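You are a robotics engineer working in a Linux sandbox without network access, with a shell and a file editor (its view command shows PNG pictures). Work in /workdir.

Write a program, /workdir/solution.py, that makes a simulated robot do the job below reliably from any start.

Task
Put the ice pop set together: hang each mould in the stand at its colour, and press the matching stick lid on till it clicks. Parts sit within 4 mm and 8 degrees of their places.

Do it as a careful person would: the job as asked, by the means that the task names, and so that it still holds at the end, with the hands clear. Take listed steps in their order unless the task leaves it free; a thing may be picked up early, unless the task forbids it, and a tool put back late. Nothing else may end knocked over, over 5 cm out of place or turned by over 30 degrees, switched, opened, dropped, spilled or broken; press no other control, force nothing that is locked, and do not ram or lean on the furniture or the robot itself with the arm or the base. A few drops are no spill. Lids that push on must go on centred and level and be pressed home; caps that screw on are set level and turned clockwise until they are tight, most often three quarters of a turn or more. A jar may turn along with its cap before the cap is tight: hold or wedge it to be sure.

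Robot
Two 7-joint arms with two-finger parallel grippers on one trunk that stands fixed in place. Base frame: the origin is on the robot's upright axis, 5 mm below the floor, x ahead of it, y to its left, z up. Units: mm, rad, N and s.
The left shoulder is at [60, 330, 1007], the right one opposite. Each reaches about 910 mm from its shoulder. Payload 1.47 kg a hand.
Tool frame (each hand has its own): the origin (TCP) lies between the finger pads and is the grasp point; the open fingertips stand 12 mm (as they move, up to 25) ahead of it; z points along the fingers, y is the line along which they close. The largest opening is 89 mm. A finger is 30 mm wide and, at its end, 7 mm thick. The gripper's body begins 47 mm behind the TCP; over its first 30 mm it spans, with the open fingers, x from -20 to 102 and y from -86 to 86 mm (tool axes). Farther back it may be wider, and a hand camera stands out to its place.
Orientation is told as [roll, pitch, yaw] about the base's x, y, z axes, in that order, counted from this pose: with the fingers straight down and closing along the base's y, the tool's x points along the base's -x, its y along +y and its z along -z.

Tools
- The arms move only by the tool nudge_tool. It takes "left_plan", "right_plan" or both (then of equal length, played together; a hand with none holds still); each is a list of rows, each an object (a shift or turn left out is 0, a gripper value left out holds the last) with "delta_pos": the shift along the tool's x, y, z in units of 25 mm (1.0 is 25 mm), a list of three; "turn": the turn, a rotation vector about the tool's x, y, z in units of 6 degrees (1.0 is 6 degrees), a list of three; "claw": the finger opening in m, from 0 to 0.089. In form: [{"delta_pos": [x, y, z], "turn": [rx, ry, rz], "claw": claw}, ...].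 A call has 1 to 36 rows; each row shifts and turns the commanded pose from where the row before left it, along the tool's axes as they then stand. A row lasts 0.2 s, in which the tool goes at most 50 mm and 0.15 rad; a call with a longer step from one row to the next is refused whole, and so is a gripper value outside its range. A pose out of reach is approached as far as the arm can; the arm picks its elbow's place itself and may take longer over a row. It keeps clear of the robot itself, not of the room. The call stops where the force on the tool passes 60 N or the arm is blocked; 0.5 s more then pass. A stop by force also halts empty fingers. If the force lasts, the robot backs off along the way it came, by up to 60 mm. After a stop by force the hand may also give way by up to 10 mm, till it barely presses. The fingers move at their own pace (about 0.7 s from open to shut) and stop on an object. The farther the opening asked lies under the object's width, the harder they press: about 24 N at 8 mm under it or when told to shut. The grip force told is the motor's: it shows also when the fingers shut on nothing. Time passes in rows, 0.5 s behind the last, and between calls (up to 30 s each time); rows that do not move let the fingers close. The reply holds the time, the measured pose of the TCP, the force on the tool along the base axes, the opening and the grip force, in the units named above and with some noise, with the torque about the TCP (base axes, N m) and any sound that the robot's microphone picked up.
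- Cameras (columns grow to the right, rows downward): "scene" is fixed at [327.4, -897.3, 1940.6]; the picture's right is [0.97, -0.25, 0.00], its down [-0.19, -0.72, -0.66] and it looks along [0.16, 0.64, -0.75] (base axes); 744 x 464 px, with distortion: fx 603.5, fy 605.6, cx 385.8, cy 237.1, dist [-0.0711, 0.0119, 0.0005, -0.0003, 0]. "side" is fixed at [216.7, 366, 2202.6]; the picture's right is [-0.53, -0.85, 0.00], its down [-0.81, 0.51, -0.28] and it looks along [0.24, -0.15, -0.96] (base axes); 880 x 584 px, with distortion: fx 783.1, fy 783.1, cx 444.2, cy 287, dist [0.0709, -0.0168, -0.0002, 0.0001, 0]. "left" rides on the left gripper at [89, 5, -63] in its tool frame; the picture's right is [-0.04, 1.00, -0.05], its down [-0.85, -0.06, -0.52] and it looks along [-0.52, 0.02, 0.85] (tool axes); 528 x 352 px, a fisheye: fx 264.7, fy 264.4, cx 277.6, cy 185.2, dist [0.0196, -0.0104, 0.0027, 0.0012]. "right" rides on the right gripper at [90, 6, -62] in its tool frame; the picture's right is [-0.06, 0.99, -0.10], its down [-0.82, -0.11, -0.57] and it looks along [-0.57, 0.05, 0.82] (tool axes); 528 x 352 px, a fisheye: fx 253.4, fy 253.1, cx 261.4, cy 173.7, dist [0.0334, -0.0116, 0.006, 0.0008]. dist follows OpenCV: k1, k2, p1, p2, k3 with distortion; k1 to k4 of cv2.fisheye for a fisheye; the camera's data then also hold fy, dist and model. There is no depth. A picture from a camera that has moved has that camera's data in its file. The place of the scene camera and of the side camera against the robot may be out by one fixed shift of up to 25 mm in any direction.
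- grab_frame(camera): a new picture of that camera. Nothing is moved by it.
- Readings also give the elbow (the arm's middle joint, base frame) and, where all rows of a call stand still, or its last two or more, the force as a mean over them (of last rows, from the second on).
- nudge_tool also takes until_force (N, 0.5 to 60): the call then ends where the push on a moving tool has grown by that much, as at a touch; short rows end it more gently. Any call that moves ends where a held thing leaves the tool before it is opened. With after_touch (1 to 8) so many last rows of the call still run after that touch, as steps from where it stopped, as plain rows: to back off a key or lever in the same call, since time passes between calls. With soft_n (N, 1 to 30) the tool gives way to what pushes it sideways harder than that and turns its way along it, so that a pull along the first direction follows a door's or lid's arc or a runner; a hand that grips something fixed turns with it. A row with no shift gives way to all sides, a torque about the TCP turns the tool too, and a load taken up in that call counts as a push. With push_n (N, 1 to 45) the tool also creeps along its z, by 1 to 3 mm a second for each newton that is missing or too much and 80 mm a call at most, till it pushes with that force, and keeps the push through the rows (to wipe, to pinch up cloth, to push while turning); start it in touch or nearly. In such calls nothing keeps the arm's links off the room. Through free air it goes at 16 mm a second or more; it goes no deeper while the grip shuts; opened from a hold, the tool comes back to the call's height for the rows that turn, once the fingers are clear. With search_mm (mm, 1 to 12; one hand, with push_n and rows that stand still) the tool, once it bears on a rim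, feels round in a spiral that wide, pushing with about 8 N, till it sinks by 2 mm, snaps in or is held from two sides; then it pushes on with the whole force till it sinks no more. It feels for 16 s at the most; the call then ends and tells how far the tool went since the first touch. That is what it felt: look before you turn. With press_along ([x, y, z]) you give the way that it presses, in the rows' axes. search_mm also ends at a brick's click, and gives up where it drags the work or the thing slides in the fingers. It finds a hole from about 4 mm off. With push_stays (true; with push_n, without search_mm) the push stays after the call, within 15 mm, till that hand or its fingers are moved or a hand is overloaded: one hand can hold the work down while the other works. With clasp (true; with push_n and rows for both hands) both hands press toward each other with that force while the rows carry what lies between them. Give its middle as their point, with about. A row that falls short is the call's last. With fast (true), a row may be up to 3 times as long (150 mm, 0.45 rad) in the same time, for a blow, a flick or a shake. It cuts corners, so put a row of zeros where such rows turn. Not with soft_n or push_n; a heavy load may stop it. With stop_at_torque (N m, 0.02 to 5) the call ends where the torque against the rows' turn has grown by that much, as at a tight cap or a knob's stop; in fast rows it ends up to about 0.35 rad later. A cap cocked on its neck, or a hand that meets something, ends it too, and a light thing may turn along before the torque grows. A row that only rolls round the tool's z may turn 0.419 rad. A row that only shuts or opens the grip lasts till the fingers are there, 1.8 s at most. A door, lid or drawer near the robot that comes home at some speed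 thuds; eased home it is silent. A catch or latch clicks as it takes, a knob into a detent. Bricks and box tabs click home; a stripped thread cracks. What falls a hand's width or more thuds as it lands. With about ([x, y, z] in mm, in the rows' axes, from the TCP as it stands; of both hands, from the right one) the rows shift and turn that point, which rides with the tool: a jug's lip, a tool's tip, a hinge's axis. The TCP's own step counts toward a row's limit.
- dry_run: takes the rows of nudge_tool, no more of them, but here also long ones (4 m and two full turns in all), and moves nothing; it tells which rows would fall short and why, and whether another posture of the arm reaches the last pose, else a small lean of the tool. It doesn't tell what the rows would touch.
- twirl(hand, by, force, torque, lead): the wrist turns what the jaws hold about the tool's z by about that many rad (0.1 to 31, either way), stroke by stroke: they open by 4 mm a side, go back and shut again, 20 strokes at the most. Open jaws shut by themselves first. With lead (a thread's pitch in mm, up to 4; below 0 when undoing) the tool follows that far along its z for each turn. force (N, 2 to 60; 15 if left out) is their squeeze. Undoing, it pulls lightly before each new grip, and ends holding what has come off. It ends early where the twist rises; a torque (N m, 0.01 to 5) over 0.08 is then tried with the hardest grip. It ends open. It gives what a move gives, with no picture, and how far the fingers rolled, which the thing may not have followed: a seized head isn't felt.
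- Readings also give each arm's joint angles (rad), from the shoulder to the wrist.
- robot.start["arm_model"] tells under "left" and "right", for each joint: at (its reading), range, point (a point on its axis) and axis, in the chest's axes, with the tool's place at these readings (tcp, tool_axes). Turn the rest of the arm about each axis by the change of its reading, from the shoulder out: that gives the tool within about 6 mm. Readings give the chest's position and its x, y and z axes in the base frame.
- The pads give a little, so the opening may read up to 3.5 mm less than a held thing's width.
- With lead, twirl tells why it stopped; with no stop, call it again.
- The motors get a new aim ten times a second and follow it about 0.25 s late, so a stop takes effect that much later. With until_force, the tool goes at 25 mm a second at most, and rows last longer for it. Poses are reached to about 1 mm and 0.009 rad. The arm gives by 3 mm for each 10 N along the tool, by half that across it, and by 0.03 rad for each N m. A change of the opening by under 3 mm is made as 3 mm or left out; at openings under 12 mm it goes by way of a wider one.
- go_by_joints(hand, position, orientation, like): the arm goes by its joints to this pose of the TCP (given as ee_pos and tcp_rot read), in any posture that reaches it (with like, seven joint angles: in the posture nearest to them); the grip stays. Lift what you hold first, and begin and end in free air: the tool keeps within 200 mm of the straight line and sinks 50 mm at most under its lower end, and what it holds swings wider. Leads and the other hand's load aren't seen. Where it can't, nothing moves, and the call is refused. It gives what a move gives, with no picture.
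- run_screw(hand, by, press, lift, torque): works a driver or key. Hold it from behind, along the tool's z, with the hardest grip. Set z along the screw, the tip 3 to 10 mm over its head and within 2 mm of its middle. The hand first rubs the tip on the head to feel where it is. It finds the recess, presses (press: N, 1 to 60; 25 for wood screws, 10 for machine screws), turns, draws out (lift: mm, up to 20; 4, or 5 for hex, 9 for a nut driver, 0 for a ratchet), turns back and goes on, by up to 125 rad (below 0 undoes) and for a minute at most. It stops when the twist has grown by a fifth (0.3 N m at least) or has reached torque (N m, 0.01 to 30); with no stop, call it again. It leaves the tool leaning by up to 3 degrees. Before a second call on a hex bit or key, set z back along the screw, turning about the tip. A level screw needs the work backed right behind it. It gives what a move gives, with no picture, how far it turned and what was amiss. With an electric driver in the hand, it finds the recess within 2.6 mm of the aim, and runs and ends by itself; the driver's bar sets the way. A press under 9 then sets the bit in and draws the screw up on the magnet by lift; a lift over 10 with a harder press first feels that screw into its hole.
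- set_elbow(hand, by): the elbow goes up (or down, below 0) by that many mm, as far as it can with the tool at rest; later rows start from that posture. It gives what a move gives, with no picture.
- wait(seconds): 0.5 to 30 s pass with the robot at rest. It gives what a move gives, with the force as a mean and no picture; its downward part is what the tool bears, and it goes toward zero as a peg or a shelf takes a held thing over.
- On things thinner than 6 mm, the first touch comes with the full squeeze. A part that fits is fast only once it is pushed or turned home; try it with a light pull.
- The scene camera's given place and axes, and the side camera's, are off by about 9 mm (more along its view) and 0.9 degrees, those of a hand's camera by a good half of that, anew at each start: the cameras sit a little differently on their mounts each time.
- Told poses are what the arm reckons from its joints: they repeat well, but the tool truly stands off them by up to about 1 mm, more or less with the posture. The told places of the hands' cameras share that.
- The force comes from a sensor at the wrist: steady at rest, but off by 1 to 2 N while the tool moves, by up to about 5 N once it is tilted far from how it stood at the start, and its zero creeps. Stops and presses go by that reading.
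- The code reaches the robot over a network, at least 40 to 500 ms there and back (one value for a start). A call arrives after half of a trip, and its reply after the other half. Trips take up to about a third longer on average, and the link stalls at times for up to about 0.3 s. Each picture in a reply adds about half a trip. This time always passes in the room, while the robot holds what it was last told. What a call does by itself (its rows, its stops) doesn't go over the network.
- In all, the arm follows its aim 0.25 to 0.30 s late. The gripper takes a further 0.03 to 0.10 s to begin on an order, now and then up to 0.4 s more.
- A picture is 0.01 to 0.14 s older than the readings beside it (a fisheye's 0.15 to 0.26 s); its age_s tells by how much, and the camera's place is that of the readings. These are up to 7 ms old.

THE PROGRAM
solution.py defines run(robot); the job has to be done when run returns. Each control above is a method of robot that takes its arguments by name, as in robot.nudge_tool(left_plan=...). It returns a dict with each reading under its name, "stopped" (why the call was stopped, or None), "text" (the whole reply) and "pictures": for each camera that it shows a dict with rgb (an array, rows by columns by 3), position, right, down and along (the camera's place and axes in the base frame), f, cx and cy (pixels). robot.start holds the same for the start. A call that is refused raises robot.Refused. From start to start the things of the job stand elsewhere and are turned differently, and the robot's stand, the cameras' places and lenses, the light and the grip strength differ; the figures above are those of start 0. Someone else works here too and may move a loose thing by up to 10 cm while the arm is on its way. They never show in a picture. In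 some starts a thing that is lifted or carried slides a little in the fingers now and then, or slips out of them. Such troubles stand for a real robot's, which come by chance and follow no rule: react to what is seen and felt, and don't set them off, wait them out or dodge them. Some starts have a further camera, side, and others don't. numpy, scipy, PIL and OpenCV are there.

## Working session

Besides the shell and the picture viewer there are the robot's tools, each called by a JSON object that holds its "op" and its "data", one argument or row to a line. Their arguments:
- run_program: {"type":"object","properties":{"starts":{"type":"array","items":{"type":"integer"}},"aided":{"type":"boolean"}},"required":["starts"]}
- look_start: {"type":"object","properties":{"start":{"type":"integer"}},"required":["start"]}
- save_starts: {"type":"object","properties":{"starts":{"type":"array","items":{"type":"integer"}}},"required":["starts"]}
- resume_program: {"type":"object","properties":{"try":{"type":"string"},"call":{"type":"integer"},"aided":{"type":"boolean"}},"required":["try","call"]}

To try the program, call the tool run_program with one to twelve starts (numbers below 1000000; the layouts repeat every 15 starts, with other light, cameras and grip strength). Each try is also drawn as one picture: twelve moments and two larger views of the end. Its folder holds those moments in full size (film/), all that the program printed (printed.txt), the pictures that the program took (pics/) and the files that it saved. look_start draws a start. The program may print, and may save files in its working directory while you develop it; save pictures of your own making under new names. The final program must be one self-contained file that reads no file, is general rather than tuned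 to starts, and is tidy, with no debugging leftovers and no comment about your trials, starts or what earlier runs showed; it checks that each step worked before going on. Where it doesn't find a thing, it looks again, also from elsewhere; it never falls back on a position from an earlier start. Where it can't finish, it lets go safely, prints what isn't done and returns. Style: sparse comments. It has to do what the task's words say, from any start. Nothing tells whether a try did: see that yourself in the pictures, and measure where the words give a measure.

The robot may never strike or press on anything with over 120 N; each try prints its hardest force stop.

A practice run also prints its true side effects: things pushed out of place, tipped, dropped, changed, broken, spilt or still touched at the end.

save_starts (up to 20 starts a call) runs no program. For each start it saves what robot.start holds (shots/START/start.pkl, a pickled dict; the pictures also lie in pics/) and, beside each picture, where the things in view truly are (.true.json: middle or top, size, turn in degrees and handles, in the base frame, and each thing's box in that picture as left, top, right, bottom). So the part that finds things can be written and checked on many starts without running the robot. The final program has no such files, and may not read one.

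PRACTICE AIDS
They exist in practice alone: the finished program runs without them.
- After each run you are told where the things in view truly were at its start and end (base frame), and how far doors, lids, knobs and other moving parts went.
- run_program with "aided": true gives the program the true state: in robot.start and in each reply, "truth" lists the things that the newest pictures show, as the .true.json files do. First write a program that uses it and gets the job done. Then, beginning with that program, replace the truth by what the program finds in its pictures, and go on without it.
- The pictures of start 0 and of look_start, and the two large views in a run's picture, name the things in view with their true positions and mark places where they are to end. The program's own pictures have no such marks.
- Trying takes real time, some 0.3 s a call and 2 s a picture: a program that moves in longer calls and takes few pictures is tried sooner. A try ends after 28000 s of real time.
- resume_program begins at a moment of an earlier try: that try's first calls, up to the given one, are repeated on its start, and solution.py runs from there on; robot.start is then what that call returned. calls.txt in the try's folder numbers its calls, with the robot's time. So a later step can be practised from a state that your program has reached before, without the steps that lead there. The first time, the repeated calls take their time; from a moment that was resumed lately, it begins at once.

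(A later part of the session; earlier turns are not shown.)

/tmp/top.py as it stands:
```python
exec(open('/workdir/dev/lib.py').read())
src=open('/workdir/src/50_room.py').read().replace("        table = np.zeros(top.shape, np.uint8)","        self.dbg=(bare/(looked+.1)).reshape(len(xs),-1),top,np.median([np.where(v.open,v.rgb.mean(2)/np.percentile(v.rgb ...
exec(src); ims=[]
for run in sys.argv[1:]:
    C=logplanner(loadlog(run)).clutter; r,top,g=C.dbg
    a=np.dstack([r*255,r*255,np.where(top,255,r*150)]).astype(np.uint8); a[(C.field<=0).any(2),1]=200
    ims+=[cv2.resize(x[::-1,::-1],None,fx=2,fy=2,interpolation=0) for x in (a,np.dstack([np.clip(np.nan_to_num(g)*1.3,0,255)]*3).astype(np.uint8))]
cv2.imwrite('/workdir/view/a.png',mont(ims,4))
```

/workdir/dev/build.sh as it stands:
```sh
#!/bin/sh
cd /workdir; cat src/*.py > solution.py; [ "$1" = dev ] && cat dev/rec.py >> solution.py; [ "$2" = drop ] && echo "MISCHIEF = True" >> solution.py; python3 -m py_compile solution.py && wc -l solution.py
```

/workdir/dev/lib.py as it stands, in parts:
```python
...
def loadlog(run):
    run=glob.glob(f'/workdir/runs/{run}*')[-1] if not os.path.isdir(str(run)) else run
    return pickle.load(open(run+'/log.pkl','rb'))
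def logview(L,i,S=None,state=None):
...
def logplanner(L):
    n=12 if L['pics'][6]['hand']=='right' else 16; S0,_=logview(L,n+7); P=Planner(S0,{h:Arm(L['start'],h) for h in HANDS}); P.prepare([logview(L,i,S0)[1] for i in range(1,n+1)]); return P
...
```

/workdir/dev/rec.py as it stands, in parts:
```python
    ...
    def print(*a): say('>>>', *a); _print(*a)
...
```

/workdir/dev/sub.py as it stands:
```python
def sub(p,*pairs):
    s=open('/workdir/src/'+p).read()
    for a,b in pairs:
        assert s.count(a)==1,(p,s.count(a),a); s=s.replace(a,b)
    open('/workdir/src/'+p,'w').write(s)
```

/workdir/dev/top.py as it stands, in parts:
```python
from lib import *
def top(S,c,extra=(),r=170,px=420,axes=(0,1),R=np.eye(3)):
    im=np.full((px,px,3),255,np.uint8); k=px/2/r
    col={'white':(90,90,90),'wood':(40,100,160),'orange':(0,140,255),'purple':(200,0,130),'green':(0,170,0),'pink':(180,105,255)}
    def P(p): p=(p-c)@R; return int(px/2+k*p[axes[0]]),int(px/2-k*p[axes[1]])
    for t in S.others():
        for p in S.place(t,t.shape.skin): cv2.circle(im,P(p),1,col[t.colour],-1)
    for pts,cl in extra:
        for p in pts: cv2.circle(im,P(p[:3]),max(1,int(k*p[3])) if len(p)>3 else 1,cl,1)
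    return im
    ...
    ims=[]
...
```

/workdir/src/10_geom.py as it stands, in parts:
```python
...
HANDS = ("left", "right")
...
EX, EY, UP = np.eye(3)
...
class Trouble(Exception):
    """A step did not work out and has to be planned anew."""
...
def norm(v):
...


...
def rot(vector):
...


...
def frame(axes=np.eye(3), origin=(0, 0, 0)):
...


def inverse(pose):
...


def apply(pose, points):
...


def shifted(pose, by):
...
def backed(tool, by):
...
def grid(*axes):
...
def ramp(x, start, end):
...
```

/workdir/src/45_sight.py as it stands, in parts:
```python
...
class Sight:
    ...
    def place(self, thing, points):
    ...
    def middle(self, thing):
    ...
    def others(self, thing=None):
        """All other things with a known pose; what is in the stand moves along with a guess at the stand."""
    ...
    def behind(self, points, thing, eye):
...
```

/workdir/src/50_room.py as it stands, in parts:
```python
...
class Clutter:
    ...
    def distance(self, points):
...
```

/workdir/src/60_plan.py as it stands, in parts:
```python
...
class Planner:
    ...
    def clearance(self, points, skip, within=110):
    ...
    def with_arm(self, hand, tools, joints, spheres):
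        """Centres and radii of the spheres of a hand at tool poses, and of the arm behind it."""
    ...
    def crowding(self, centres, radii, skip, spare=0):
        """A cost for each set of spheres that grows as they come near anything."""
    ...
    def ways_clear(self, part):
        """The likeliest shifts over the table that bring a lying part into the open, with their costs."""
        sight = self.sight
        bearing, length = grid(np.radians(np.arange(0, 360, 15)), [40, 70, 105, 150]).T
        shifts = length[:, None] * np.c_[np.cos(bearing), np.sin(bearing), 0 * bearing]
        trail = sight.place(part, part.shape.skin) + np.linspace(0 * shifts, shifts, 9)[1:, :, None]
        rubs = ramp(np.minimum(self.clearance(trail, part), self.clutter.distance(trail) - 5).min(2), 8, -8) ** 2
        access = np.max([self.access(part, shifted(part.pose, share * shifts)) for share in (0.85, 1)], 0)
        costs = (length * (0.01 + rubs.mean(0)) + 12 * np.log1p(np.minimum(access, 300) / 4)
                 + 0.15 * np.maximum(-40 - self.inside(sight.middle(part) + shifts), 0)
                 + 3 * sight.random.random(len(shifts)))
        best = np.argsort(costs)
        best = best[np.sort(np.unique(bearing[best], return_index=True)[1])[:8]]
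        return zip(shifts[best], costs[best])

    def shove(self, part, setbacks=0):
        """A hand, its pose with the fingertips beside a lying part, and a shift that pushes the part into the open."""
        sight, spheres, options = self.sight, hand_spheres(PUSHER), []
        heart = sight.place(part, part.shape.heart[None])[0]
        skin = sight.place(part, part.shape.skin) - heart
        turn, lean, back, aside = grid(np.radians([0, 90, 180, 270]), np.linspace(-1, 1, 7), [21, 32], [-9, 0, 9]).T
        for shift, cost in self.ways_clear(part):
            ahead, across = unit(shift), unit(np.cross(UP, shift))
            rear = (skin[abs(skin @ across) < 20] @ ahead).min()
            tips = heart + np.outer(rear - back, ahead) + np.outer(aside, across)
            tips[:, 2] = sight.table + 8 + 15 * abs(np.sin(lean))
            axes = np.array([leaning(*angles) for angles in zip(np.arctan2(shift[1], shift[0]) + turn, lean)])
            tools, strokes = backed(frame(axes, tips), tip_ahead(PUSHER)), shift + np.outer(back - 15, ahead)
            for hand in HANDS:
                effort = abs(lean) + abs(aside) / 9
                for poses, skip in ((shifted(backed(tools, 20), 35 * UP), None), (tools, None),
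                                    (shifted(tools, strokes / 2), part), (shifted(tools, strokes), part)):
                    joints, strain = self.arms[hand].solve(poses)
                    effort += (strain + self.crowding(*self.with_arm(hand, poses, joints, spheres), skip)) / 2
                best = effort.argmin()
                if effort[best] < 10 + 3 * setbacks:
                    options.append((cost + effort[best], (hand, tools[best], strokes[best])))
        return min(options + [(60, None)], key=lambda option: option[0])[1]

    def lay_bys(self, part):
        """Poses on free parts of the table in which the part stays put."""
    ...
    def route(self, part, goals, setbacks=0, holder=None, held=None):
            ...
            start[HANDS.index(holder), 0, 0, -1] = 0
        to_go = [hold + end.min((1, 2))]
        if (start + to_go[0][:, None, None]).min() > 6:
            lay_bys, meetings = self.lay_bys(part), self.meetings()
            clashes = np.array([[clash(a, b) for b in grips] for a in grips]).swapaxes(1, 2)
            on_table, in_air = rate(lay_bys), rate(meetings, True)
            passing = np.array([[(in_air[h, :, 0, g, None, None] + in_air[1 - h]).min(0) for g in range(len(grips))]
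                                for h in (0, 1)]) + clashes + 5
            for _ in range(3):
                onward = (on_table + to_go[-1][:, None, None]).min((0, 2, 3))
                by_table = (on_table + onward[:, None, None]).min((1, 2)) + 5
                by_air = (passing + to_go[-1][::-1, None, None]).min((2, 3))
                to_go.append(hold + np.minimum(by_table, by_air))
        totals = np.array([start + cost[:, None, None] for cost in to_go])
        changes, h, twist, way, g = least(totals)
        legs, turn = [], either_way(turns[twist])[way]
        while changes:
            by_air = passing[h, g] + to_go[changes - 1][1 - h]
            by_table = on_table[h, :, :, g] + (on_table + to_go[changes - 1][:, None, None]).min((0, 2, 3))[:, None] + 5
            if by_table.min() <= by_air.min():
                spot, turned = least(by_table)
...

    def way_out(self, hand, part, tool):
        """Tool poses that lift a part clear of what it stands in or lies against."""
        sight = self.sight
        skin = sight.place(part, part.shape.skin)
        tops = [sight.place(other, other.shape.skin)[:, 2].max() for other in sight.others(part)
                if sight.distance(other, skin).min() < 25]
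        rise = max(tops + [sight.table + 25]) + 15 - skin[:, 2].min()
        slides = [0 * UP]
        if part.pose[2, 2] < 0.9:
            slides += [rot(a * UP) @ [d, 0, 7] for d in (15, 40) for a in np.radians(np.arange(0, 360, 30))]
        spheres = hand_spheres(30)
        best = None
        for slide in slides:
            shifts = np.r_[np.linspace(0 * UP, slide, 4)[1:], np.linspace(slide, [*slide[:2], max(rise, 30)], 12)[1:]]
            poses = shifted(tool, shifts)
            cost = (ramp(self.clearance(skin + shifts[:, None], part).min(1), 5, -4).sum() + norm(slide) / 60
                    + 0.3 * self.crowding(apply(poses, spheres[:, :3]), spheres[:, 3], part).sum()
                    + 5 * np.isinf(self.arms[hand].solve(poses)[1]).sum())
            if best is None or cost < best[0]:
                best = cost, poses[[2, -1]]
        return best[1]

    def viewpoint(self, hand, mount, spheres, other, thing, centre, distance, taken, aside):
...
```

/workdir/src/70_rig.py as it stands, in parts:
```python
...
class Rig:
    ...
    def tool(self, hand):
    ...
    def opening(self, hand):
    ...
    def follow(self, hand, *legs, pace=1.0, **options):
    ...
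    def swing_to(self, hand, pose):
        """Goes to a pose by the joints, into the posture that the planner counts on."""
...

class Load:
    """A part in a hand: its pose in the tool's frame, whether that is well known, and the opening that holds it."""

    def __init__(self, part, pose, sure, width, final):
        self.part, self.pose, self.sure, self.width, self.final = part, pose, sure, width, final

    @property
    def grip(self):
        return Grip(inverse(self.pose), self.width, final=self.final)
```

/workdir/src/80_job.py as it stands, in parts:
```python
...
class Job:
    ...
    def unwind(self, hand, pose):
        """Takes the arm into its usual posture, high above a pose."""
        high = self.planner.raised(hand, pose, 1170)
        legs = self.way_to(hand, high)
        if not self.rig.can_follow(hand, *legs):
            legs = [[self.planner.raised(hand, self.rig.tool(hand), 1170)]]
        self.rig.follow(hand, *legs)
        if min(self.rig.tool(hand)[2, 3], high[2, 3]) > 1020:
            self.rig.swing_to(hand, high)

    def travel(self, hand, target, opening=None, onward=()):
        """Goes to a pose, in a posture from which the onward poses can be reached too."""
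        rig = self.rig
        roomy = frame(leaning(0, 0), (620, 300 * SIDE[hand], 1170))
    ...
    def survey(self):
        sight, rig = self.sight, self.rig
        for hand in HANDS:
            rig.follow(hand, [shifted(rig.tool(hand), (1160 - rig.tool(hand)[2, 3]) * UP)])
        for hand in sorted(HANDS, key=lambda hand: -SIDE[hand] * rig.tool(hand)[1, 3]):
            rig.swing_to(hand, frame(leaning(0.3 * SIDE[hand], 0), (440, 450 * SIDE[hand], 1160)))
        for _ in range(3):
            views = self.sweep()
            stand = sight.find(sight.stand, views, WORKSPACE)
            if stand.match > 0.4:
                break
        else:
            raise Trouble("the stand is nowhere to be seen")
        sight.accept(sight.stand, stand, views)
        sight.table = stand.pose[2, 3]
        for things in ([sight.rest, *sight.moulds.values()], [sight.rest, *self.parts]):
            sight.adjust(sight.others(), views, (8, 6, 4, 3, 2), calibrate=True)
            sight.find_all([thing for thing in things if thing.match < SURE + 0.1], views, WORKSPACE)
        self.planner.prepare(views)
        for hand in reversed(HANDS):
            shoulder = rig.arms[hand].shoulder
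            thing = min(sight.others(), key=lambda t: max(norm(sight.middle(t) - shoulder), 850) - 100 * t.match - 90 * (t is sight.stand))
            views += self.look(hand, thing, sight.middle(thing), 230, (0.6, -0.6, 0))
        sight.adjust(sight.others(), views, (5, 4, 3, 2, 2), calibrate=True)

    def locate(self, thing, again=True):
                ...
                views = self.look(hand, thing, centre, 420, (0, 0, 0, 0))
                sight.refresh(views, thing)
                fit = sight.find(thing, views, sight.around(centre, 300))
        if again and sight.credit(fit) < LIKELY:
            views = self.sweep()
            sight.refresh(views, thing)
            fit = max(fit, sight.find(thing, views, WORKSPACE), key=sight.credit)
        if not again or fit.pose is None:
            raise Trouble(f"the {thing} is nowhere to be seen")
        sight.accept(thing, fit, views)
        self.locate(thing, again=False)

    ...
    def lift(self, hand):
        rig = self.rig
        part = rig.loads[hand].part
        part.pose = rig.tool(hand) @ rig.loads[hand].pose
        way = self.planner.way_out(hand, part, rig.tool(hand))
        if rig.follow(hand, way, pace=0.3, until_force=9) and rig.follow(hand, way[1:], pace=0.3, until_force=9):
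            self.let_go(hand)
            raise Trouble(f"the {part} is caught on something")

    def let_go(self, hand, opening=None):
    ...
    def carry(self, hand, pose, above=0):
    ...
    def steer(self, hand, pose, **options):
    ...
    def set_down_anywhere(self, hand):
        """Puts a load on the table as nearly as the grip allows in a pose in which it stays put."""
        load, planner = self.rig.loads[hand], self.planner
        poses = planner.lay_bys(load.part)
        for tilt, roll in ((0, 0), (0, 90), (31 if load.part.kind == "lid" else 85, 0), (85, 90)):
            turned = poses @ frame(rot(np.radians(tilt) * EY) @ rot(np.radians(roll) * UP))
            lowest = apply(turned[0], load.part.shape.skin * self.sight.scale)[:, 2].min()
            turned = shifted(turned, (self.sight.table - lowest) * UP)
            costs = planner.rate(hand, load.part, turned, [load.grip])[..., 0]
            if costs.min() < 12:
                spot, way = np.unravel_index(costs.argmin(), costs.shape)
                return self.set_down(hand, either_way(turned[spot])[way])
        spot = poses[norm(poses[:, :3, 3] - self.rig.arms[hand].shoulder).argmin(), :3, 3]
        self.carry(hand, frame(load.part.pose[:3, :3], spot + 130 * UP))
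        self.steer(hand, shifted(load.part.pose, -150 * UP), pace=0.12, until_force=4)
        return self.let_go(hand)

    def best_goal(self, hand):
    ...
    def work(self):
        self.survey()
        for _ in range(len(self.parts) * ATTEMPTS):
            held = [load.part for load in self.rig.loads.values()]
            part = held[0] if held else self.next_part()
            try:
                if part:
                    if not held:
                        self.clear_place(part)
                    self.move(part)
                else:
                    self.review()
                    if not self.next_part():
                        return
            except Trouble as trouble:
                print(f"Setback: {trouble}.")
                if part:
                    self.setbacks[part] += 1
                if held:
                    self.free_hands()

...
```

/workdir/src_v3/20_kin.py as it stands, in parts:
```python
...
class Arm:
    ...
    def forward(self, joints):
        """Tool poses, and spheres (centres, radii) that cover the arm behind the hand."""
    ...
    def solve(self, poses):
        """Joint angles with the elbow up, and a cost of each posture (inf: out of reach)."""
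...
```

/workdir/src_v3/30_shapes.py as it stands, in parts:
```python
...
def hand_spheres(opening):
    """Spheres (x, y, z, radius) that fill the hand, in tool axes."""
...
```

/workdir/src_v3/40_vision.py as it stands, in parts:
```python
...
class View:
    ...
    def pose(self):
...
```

View /workdir/view/a.png

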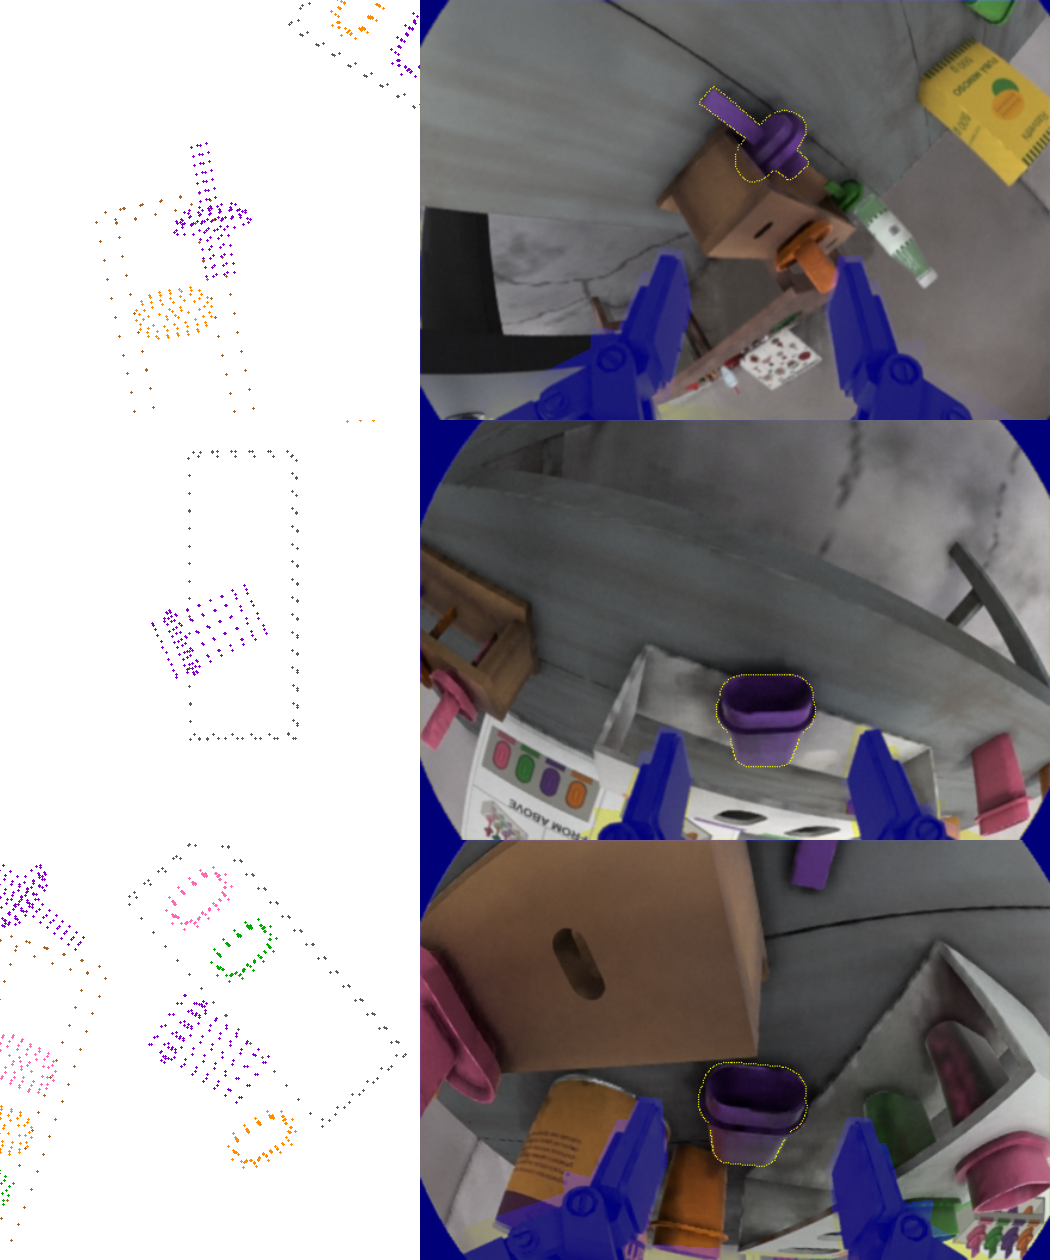

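```bash
cd /workdir/dev && export OMP_NUM_THREADS=1 && sed -n 1,40p ../src/10_geom.py && cat > x_e.py <<'E'
from sub import sub
sub('60_plan.py',
('''    def way_out(self, hand, part, tool):
        """Tool poses that lift a part clear of what it stands in or lies against."""
        sight = self.sight
        skin = sight.place(part, part.shape.skin)
''','''    def way_out(self, hand, part, tool, opening):
        """Tool poses that lift a part clear of what it stands in, lies against or lies under."""
        sight = self.sight
        skin, spheres = sight.place(part, part.shape.skin), hand_spheres(opening)
'''),
('''        rise = max(tops + [sight.table + 25]) + 15 - skin[:, 2].min()
        slides = [0 * UP]
        if part.pose[2, 2] < 0.9:
            slides += [rot(a * UP) @ [d, 0, 7] for d in (15, 40) for a in np.radians(np.arange(0, 360, 30))]
        spheres = hand_spheres(30)
        best = None
        for slide in slides:
            shifts = np.r_[np.linspace(0 * UP, slide, 4)[1:], np.linspace(slide, [*slide[:2], max(rise, 30)], 12)[1:]]
            poses = shifted(tool, shifts)
            cost = (ramp(self.clearance(skin + shifts[:, None], part).min(1), 5, -4).sum() + norm(slide) / 60
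                    + 0.3 * self.crowding(apply(poses, spheres[:, :3]), spheres[:, 3], part).sum()
                    + 5 * np.isinf(self.arms[hand].solve(poses)[1]).sum())
            if best is None or cost < best[0]:
                best = cost, poses[[2, -1]]
        return best[1]
''','''        rise = max(max(tops + [sight.table + 25]) + 15 - skin[:, 2].min(), 30)
        slides, best = [0 * UP], (np.inf, None)
        if part.pose[2, 2] < 0.9:
            slides += [rot(bearing * UP) @ [length, 0, height]
                       for length, height, bearing in grid([15, 40, 70, 105], [7, 20], np.radians(np.arange(0, 360, 20)))]
        for slide in slides:
            if norm(slide) / 60 >= best[0]:
                continue
            out = np.linspace(0 * UP, slide, 2 + int(norm(slide) / 8))[1:]
            shifts = np.r_[out, np.linspace(slide, [*slide[:2], rise], 12)[1:]]
            poses, clear = shifted(tool, shifts), self.clearance(skin + shifts[:, None], part).min(1)
            cost = (norm(slide) / 60 + ramp(clear, 5, -4).sum() + 2 * ramp(clear, 1, -1).sum()
                    + 0.3 * self.crowding(apply(poses, spheres[:, :3]), spheres[:, 3], part).sum()
                    + 5 * np.isinf(self.arms[hand].solve(poses)[1]).sum())
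            if cost < best[0]:
                best = cost, poses[[len(out) - 1, -1]]
        return best[1]
'''),
('''        trail = sight.place(part, part.shape.skin) + np.linspace(0 * shifts, shifts, 9)[1:, :, None]
        rubs = ramp(np.minimum(self.clearance(trail, part), self.clutter.distance(trail) - 5).min(2), 8, -8) ** 2
''','''        trail = sight.place(part, part.shape.skin) + 2 * UP + np.linspace(0 * shifts, shifts, 11)[:, :, None]
        clear = self.clearance(trail, part)
        rubs = ramp(np.minimum(clear, self.clutter.distance(trail) - 5).min(2), 8, -8)[1:] ** 2
        buried = (clear < -0.5).sum(2)
'''),
('''                 + 3 * sight.random.random(len(shifts)))''','''                 + 15 * (buried.max(0) - buried[0]) + 3 * sight.random.random(len(shifts)))'''),
('''            for hand in HANDS:
                effort = abs(lean) + abs(aside) / 9
                for poses, skip in ((shifted(backed(tools, 20), 35 * UP), None), (tools, None),
                                    (shifted(tools, strokes / 2), part), (shifted(tools, strokes), part)):
                    joints, strain = self.arms[hand].solve(poses)
                    effort += (strain + self.crowding(*self.with_arm(hand, poses, joints, spheres), skip)) / 2
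''','''            for hand in HANDS:
                effort = (abs(lean) + abs(aside) / 9
                          + np.mean([rate(hand, poses) for poses in (shifted(backed(tools, 20), 35 * UP), tools)], 0)
                          + np.max([rate(hand, shifted(tools, share * strokes), part)
                                    for share in np.linspace(1, 0, int(norm(shift) / 15), endpoint=False)], 0))
'''),
('''        for shift, cost in self.ways_clear(part):
''','''
        def rate(hand, poses, skip=None):
            joints, strain = self.arms[hand].solve(poses)
            return strain + self.crowding(*self.with_arm(hand, poses, joints, spheres), skip)

        for shift, cost in self.ways_clear(part):
'''),
('''        return zip(shifts[best], costs[best])''','''        return [(shifts[i], costs[i]) for i in best if costs[i] < 60]'''),
)
sub('80_job.py',
('way_out(hand, part, rig.tool(hand))','way_out(hand, part, rig.tool(hand), rig.opening(hand))'),
('''            self.rig.swing_to(hand, high)
''','''            try:
                self.rig.swing_to(hand, high)
            except Stuck:
                self.rig.unroll(hand)
'''),
('''            raise Trouble(f"the {thing} is nowhere to be seen")''','''            raise (Impasse if thing is sight.stand else Trouble)(f"the {thing} is nowhere to be seen")'''),
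('''            raise Trouble("the stand is nowhere to be seen")''','''            raise Impasse("the stand is nowhere to be seen")'''),
('''        spot = poses[norm(poses[:, :3, 3] - self.rig.arms[hand].shoulder).argmin(), :3, 3]
        self.carry(hand, frame(load.part.pose[:3, :3], spot + 130 * UP))
        self.steer(hand, shifted(load.part.pose, -150 * UP), pace=0.12, until_force=4)
        return self.let_go(hand)
''','''        return self.lay_down(hand)

    def lay_down(self, hand):
        """Lowers a load, turned as it is, till it touches a free part of the table, and lets go there."""
        part = self.rig.loads[hand].part
        spots = np.unique(self.planner.lay_bys(part)[:, :3, 3], axis=0)
        for spot in sorted(spots, key=lambda spot: norm(spot - part.pose[:3, 3])):
            with suppress(Stuck):
                self.carry(hand, frame(part.pose[:3, :3], spot + 130 * UP))
                break
        height = self.sight.place(part, part.shape.skin)[:, 2].min() - self.sight.table
        self.steer(hand, shifted(part.pose, -(height + 8) * UP), pace=0.12, until_force=4)
        self.let_go(hand)
'''),
('''        for _ in range(3):
            for hand in list(self.rig.loads):
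                with suppress(Trouble):
                    self.set_down_anywhere(hand)
''','''        for put_down in (self.set_down_anywhere, self.set_down_anywhere, self.lay_down):
            for hand in list(self.rig.loads):
                with suppress(Trouble):
                    put_down(hand)
'''),
('''    except Trouble as trouble:
        print(f"Cannot go on''','''    except (Trouble, Impasse) as trouble:
        print(f"Cannot go on'''),
)
sub('70_rig.py',
('''

class Load:''','''
    def unroll(self, hand):
        """Rolls the wrist to the middle of its range."""
        joints = self.joints(hand)
        self.follow(hand, self.arms[hand].forward(np.linspace(joints, [*joints[:-1], 0], 8))[0])


class Load:'''))
E
python3 x_e.py; sed -i 's/    except Trouble as trouble:/    except (Trouble, Impasse) as trouble:/' rec.py
```

```text
"""Puts the ice pop set together: moulds into the stand, then stick lids onto the moulds."""
import itertools
from contextlib import suppress
from functools import cache

import cv2
import numpy as np
from scipy import ndimage
from scipy.linalg import block_diag
from scipy.spatial.distance import cdist
from scipy.spatial.transform import Rotation, Slerp
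from scipy.stats import siegelslopes

HANDS = ("left", "right")
OTHER = {"left": "right", "right": "left"}
SIDE = {"left": 1, "right": -1}
COLOURS = ("orange", "purple", "green", "pink")
EX, EY, UP = np.eye(3)
TOOL_DOWN = np.diag([-1.0, 1.0, -1.0])


class Trouble(Exception):
    """A step did not work out and has to be planned anew."""


class Stuck(Trouble):
    """An arm cannot go where it is sent."""


# ---------------------------------------------------------------- geometry

def norm(v):
    return np.sqrt(dot(v, v))


def dot(a, b):
    return np.einsum("...i,...i->...", a, b)


def unit(v):
```

```bash
cd /workdir/dev && export OMP_NUM_THREADS=1 && cat > x_e.py <<'E'
from sub import sub
sub('10_geom.py',('''    """An arm cannot go where it is sent."""
''','''    """An arm cannot go where it is sent."""


class Impasse(Exception):
    """The job cannot be carried on."""
'''))
E
python3 x_e.py; cat > t_out.py <<'E'
from lib import *
for run in sorted(sum([glob.glob(f'/workdir/runs/{r}*') for r in sys.argv[1:]],[])):
    L=loadlog(run); P=logplanner(L); M=dict(L['moves'])
    for i,e in enumerate(L['pics'][:-1]):
        n=L['pics'][i+1]
        if e['by']=='grasp' and not e['loads'] and n['loads']:
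            S,v=logview(L,i+1); P.sight=S; h,(name,pose,_,w)=next(iter(n['loads'].items())); t=next(t for t in S.things if str(t)==name)
            if t.pose[2,2]>.9: continue
            tool=t.pose@inverse(pose)
            ks=[k for k in M if e['call']<k<n['call']]; tool=M[ks[-2]][h][0]
            t0=time.time(); w=P.way_out(h,t,tool,w); old=M[ks[-1]][h][0]
            d=(w[1]-tool)[:3,3]
            if norm(d[:2])>1 or norm((old-tool)[:2,3])>5: print(run[14:],i+1,name,'new',d.round(),'old',(old-tool)[:3,3].round(),round(time.time()-t0,1))
E
python3 t_out.py 020 019_start305 018_start31; cat t_shove.py
```

```text
018_start314 58 orange lid new [ 0.  0. 40.] old [15. -1. 39.] 0.0
018_start314 69 purple lid new [ 0.  0. 40.] old [15. -1. 40.] 0.0
018_start315 75 green lid new [ 0.  0. 80.] old [15. -0. 80.] 0.1
018_start317 166 purple mould new [-15.   0.  43.] old [-15.  -0.  46.] 0.3
018_start317 190 purple lid new [ 0.  0. 40.] old [15.  0. 40.] 0.0
019_start305 61 purple mould new [ 3. 15. 49.] old [-21.  34.  50.] 0.5
019_start305 429 purple lid new [ 0.  0. 40.] old [15.  0. 40.] 0.0
019_start305 453 pink lid new [-11. -10. 108.] old [ -8. -14. 107.] 1.2
020_start301 51 purple mould new [ 0.  0. 93.] old [16. -0. 92.] 0.0
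020_start301 64 pink mould new [ 0.  0. 94.] old [15. -0. 94.] 0.0
020_start301 113 pink lid new [ 0.  0. 40.] old [15.  0. 40.] 0.0
020_start301 120 pink lid new [ 0.  0. 40.] old [15. -0. 39.] 0.0
020_start301 136 purple lid new [14.  5. 82.] old [13.  7. 86.] 0.1
020_start301 141 purple lid new [ 0.  0. 40.] old [15. -0. 40.] 0.0
020_start305 63 purple mould new [-31. -26.  92.] old [-15.   0.  92.] 1.2
020_start305 100 purple lid new [-14.   5.  90.] old [-14.   7.  90.] 0.1
020_start305 121 green lid new [ 0.  0. 41.] old [-8. 13. 91.] 0.0
020_start305 132 pink lid new [-40.   0. 109.] old [-13.   6. 111.] 1.3
020_start305 137 pink lid new [ 0.  0. 41.] old [14.  0. 41.] 0.0
020_start308 55 orange mould new [ 0.  0. 40.] old [14.  0. 41.] 0.0
020_start308 70 green mould new [ 0.  0. 58.] old [15. -0. 81.] 0.0
020_start308 81 pink mould new [14.  5. 76.] old [13.  8. 73.] 0.5
020_start308 88 green lid new [-14.   5.  40.] old [15. -0. 39.] 0.1
020_start321 36 purple mould new [-70.   0.  86.] old [-15.   0.  86.] 0.5
exec(open('/workdir/dev/lib.py').read())
import re
for run in sys.argv[1:]:
    L=loadlog(run); P=logplanner(L); seen=[]
    for l in open(glob.glob(f'/workdir/runs/{run}*')[-1]+'/log.txt'):
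        m=re.match(r'\[(\d+) p(\d+) t\d+\] DRAG (\w+ \w+) .*\[([^\[]*)\]$',l.strip())
        if not m: continue
        c=np.array(m[4].split(),float)
        if any(norm(c-x)<10 for x in seen): continue
        seen.append(c); S,_=logview(L,int(m[2])); t=next(t for t in S.things if str(t)==m[3]); S2,_=logview(L,int(m[2])+1)
        t.pose=next(t for t in S2.things if str(t)==m[3]).pose; t.pose=shifted(t.pose,c-S.middle(t)); P.sight=S
        t0=time.time(); r=P.shove(t); a=P.access(t,t.pose[None])[0]
        print(run[9:],m[1],m[3],c,'access',round(a,1),r and (r[0],r[2].round(),np.degrees(np.arccos(-r[1][2,2])).round(),P.access(t,shifted(t.pose,r[2]-6*unit(r[2]))[None])[0].round(1)),round(time.time()-t0,1))
```

```bash
cd /workdir/dev && export OMP_NUM_THREADS=1 && python3 top.py 019_start305:453:pil 020_start305:132:pil; python3 t_shove.py 020_start301 020_start305 020_start308; grep -E ' p(45[0-5]) ' ../runs/019_start305/log.txt | cut -c1-200
```

```text
301 179 purple mould [700.1 108.7 765.1] access 0.2 ('right', array([-49.,  28.,   0.]), np.float64(38.0), np.float64(0.0)) 2.5
301 242 pink mould [803.   35.4 764.7] access 2.0 ('left', array([-107.,   29.,    0.]), np.float64(38.0), np.float64(0.3)) 2.4
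301 298 green mould [939.6 -21.6 763.9] access inf None 1.5
301 427 pink lid [499.7 327.  763.9] access 0.0 ('left', array([ 55., -15.,   0.]), np.float64(0.0), np.float64(0.0)) 4.6
301 526 purple lid [625.7  39.4 772.7] access 0.0 ('left', array([ -0., -57.,   0.]), np.float64(38.0), np.float64(0.0)) 4.9
301 634 orange lid [629.3  57.4 771.1] access 0.0 ('right', array([62., 62.,  0.]), np.float64(38.0), np.float64(0.0)) 3.6
305 227 purple mould [ 631.4 -227.5  766.7] access 0.5 ('right', array([ -0., -46.,   0.]), np.float64(19.0), np.float64(10.1)) 2.8
305 241 purple mould [ 645.8 -202.8  765.1] access 41.1 ('right', array([ 38., -66.,   0.]), np.float64(19.0), np.float64(4.2)) 2.8
305 255 purple mould [ 692. -251.  763.] access 36.1 None 2.1
305 406 purple lid [ 546.2 -133.1  764.9] access 0.0 ('left', array([ 55., -15.,   0.]), np.float64(0.0), np.float64(0.0)) 4.4
305 504 green lid [ 631.1 -147.7  770.7] access 0.4 ('right', array([ 15., -55.,   0.]), np.float64(19.0), np.float64(0.0)) 4.4
305 571 pink lid [ 705.  -191.9  764. ] access 12.6 None 4.1
308 191 orange mould [639.  303.2 745.5] access 0.1 ('left', array([ 55., -15.,   0.]), np.float64(0.0), np.float64(0.1)) 1.4
308 255 green mould [676.8 145.2 745.9] access 2.3 ('left', array([-57.,   0.,   0.]), np.float64(19.0), np.float64(0.2)) 2.2
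308 2374 green lid [ 714.3 -213.8  745.7] access 0.0 ('right', array([15., 55.,  0.]), np.float64(0.0), np.float64(0.0)) 1.9
[1688 p450 t2815] confirm green lid True 0.72 [ 0.  -0.  -0.2  1.9  0.1  0.6] err[-0.2  0.4  0.7 -2.   0.5]
[1691 p450 t2818] >>> Setback: the fingers met something on their way to the green lid.
[1691 p450 t2818] tight path right [ 24.8  53.5 -25. ] [24.8 72.1]
[1697 p452 t2828] locate pink lid [ 668.6 -174.2  765. ] tilt 79 m0.80 err[-0.4 -0.2 -0.  -0.4 -0.9]
[1697 p452 t2828] DRAG pink lid None [ 668.6 -174.2  765. ]
[1697 p452 t2828] ROUTE pink lid 7.5 [('right', 'E-70', 'table')]
[1700 p453 t2838] confirm pink lid True 0.94 [-0.1 -0.2 -0.6 -0.8  0.1  0.1] err[-0.1  0.3 -0.1  0.4 -0.9]
[1703 p453 t2843] closed 21.1 [-1.4 -0.3  0. ]
[1705 p454 t2849] inspect 1 True  [(0.81, 108)] [ 0.1  0.1 -0.1 -0.   0.  -0. ] err[-0.3  0.2 -0.5  2.9 -0.3]
[1708 p455 t2854] inspect 1 True  [(0.8, 108)] [ 0.   0.1  0.1 -0.1  0.  -0. ] err[-0.4  0.1 -0.1  5.3 -0.7]
```

View /workdir/view/a.png

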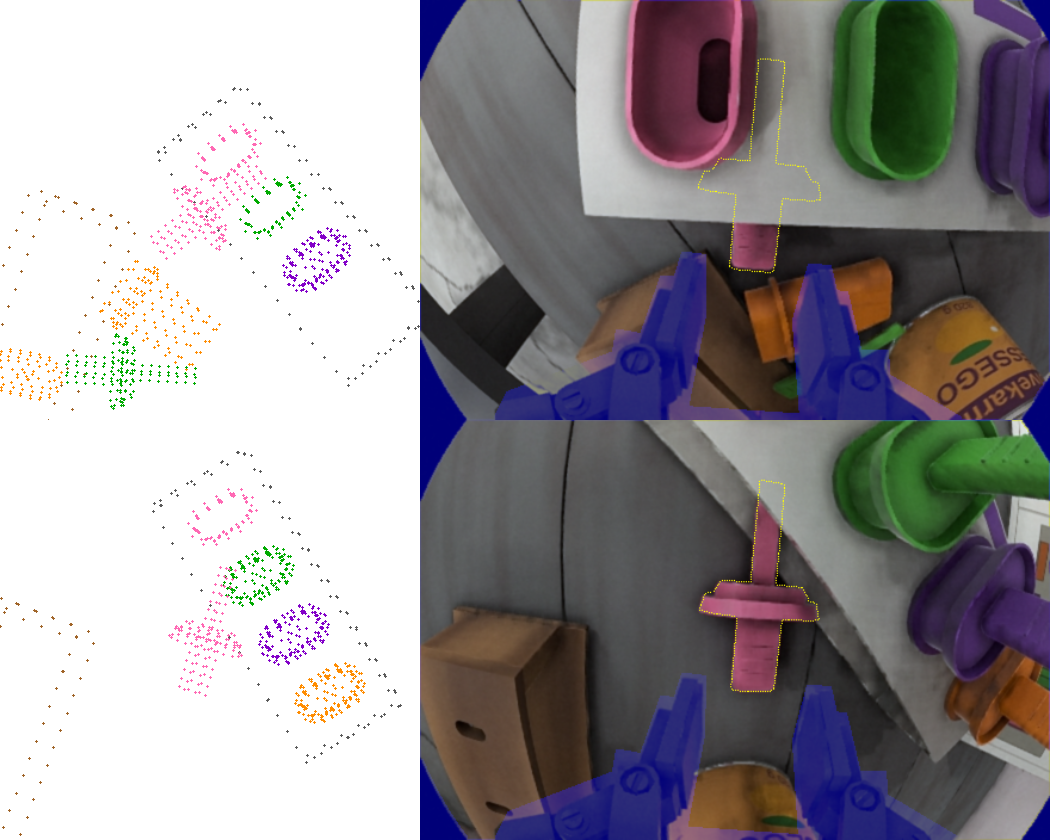

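```bash
cd /workdir/dev && export OMP_NUM_THREADS=1 && cat > x_e.py <<'E'
from sub import sub
sub('60_plan.py',
('''            slides += [rot(bearing * UP) @ [length, 0, height]
                       for length, height, bearing in grid([15, 40, 70, 105], [7, 20], np.radians(np.arange(0, 360, 20)))]
''','''            slides += [rot(np.radians(bearing) * UP) @ [length, 0, min(height, length / 2)]
                       for length, height, bearing in grid([15, 40, 70, 105], [7, 20, 40], range(0, 360, 20))]
'''),
('''            cost = (norm(slide) / 60 + ramp(clear, 5, -4).sum() + 2 * ramp(clear, 1, -1).sum()
''','''            roofed = any(sight.behind(skin + slide, other, sight.middle(part) + 5000 * UP).any() for other in near)
            cost = (norm(slide) / 60 + ramp(clear, 5, -4).sum() + 2 * ramp(clear, 1, -1).sum() + 25 * roofed
'''),
('''        tops = [sight.place(other, other.shape.skin)[:, 2].max() for other in sight.others(part)
                if sight.distance(other, skin).min() < 25]
''','''        near = [other for other in sight.others(part) if sight.distance(other, skin).min() < 25]
        tops = [sight.place(other, other.shape.skin)[:, 2].max() for other in near]
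'''))
E
python3 x_e.py; python3 t_out.py 020_start305 020_start321 019_start305 | grep -v 'new \[ 0.  0'; cd ..; sh dev/build.sh dev; cp -r src src_v4
```

```text
019_start305 61 purple mould new [ 3. 15. 49.] old [-21.  34.  50.] 0.7
019_start305 453 pink lid new [-80.  67. 108.] old [ -8. -14. 107.] 1.7
020_start305 63 purple mould new [-31. -26.  92.] old [-15.   0.  92.] 1.6
020_start305 100 purple lid new [-14.   5.  90.] old [-14.   7.  90.] 0.1
020_start305 132 pink lid new [-66.  24. 109.] old [-13.   6. 111.] 1.8
020_start321 36 purple mould new [-70.   0.  86.] old [-15.   0.  86.] 0.7
2071 solution.py
```

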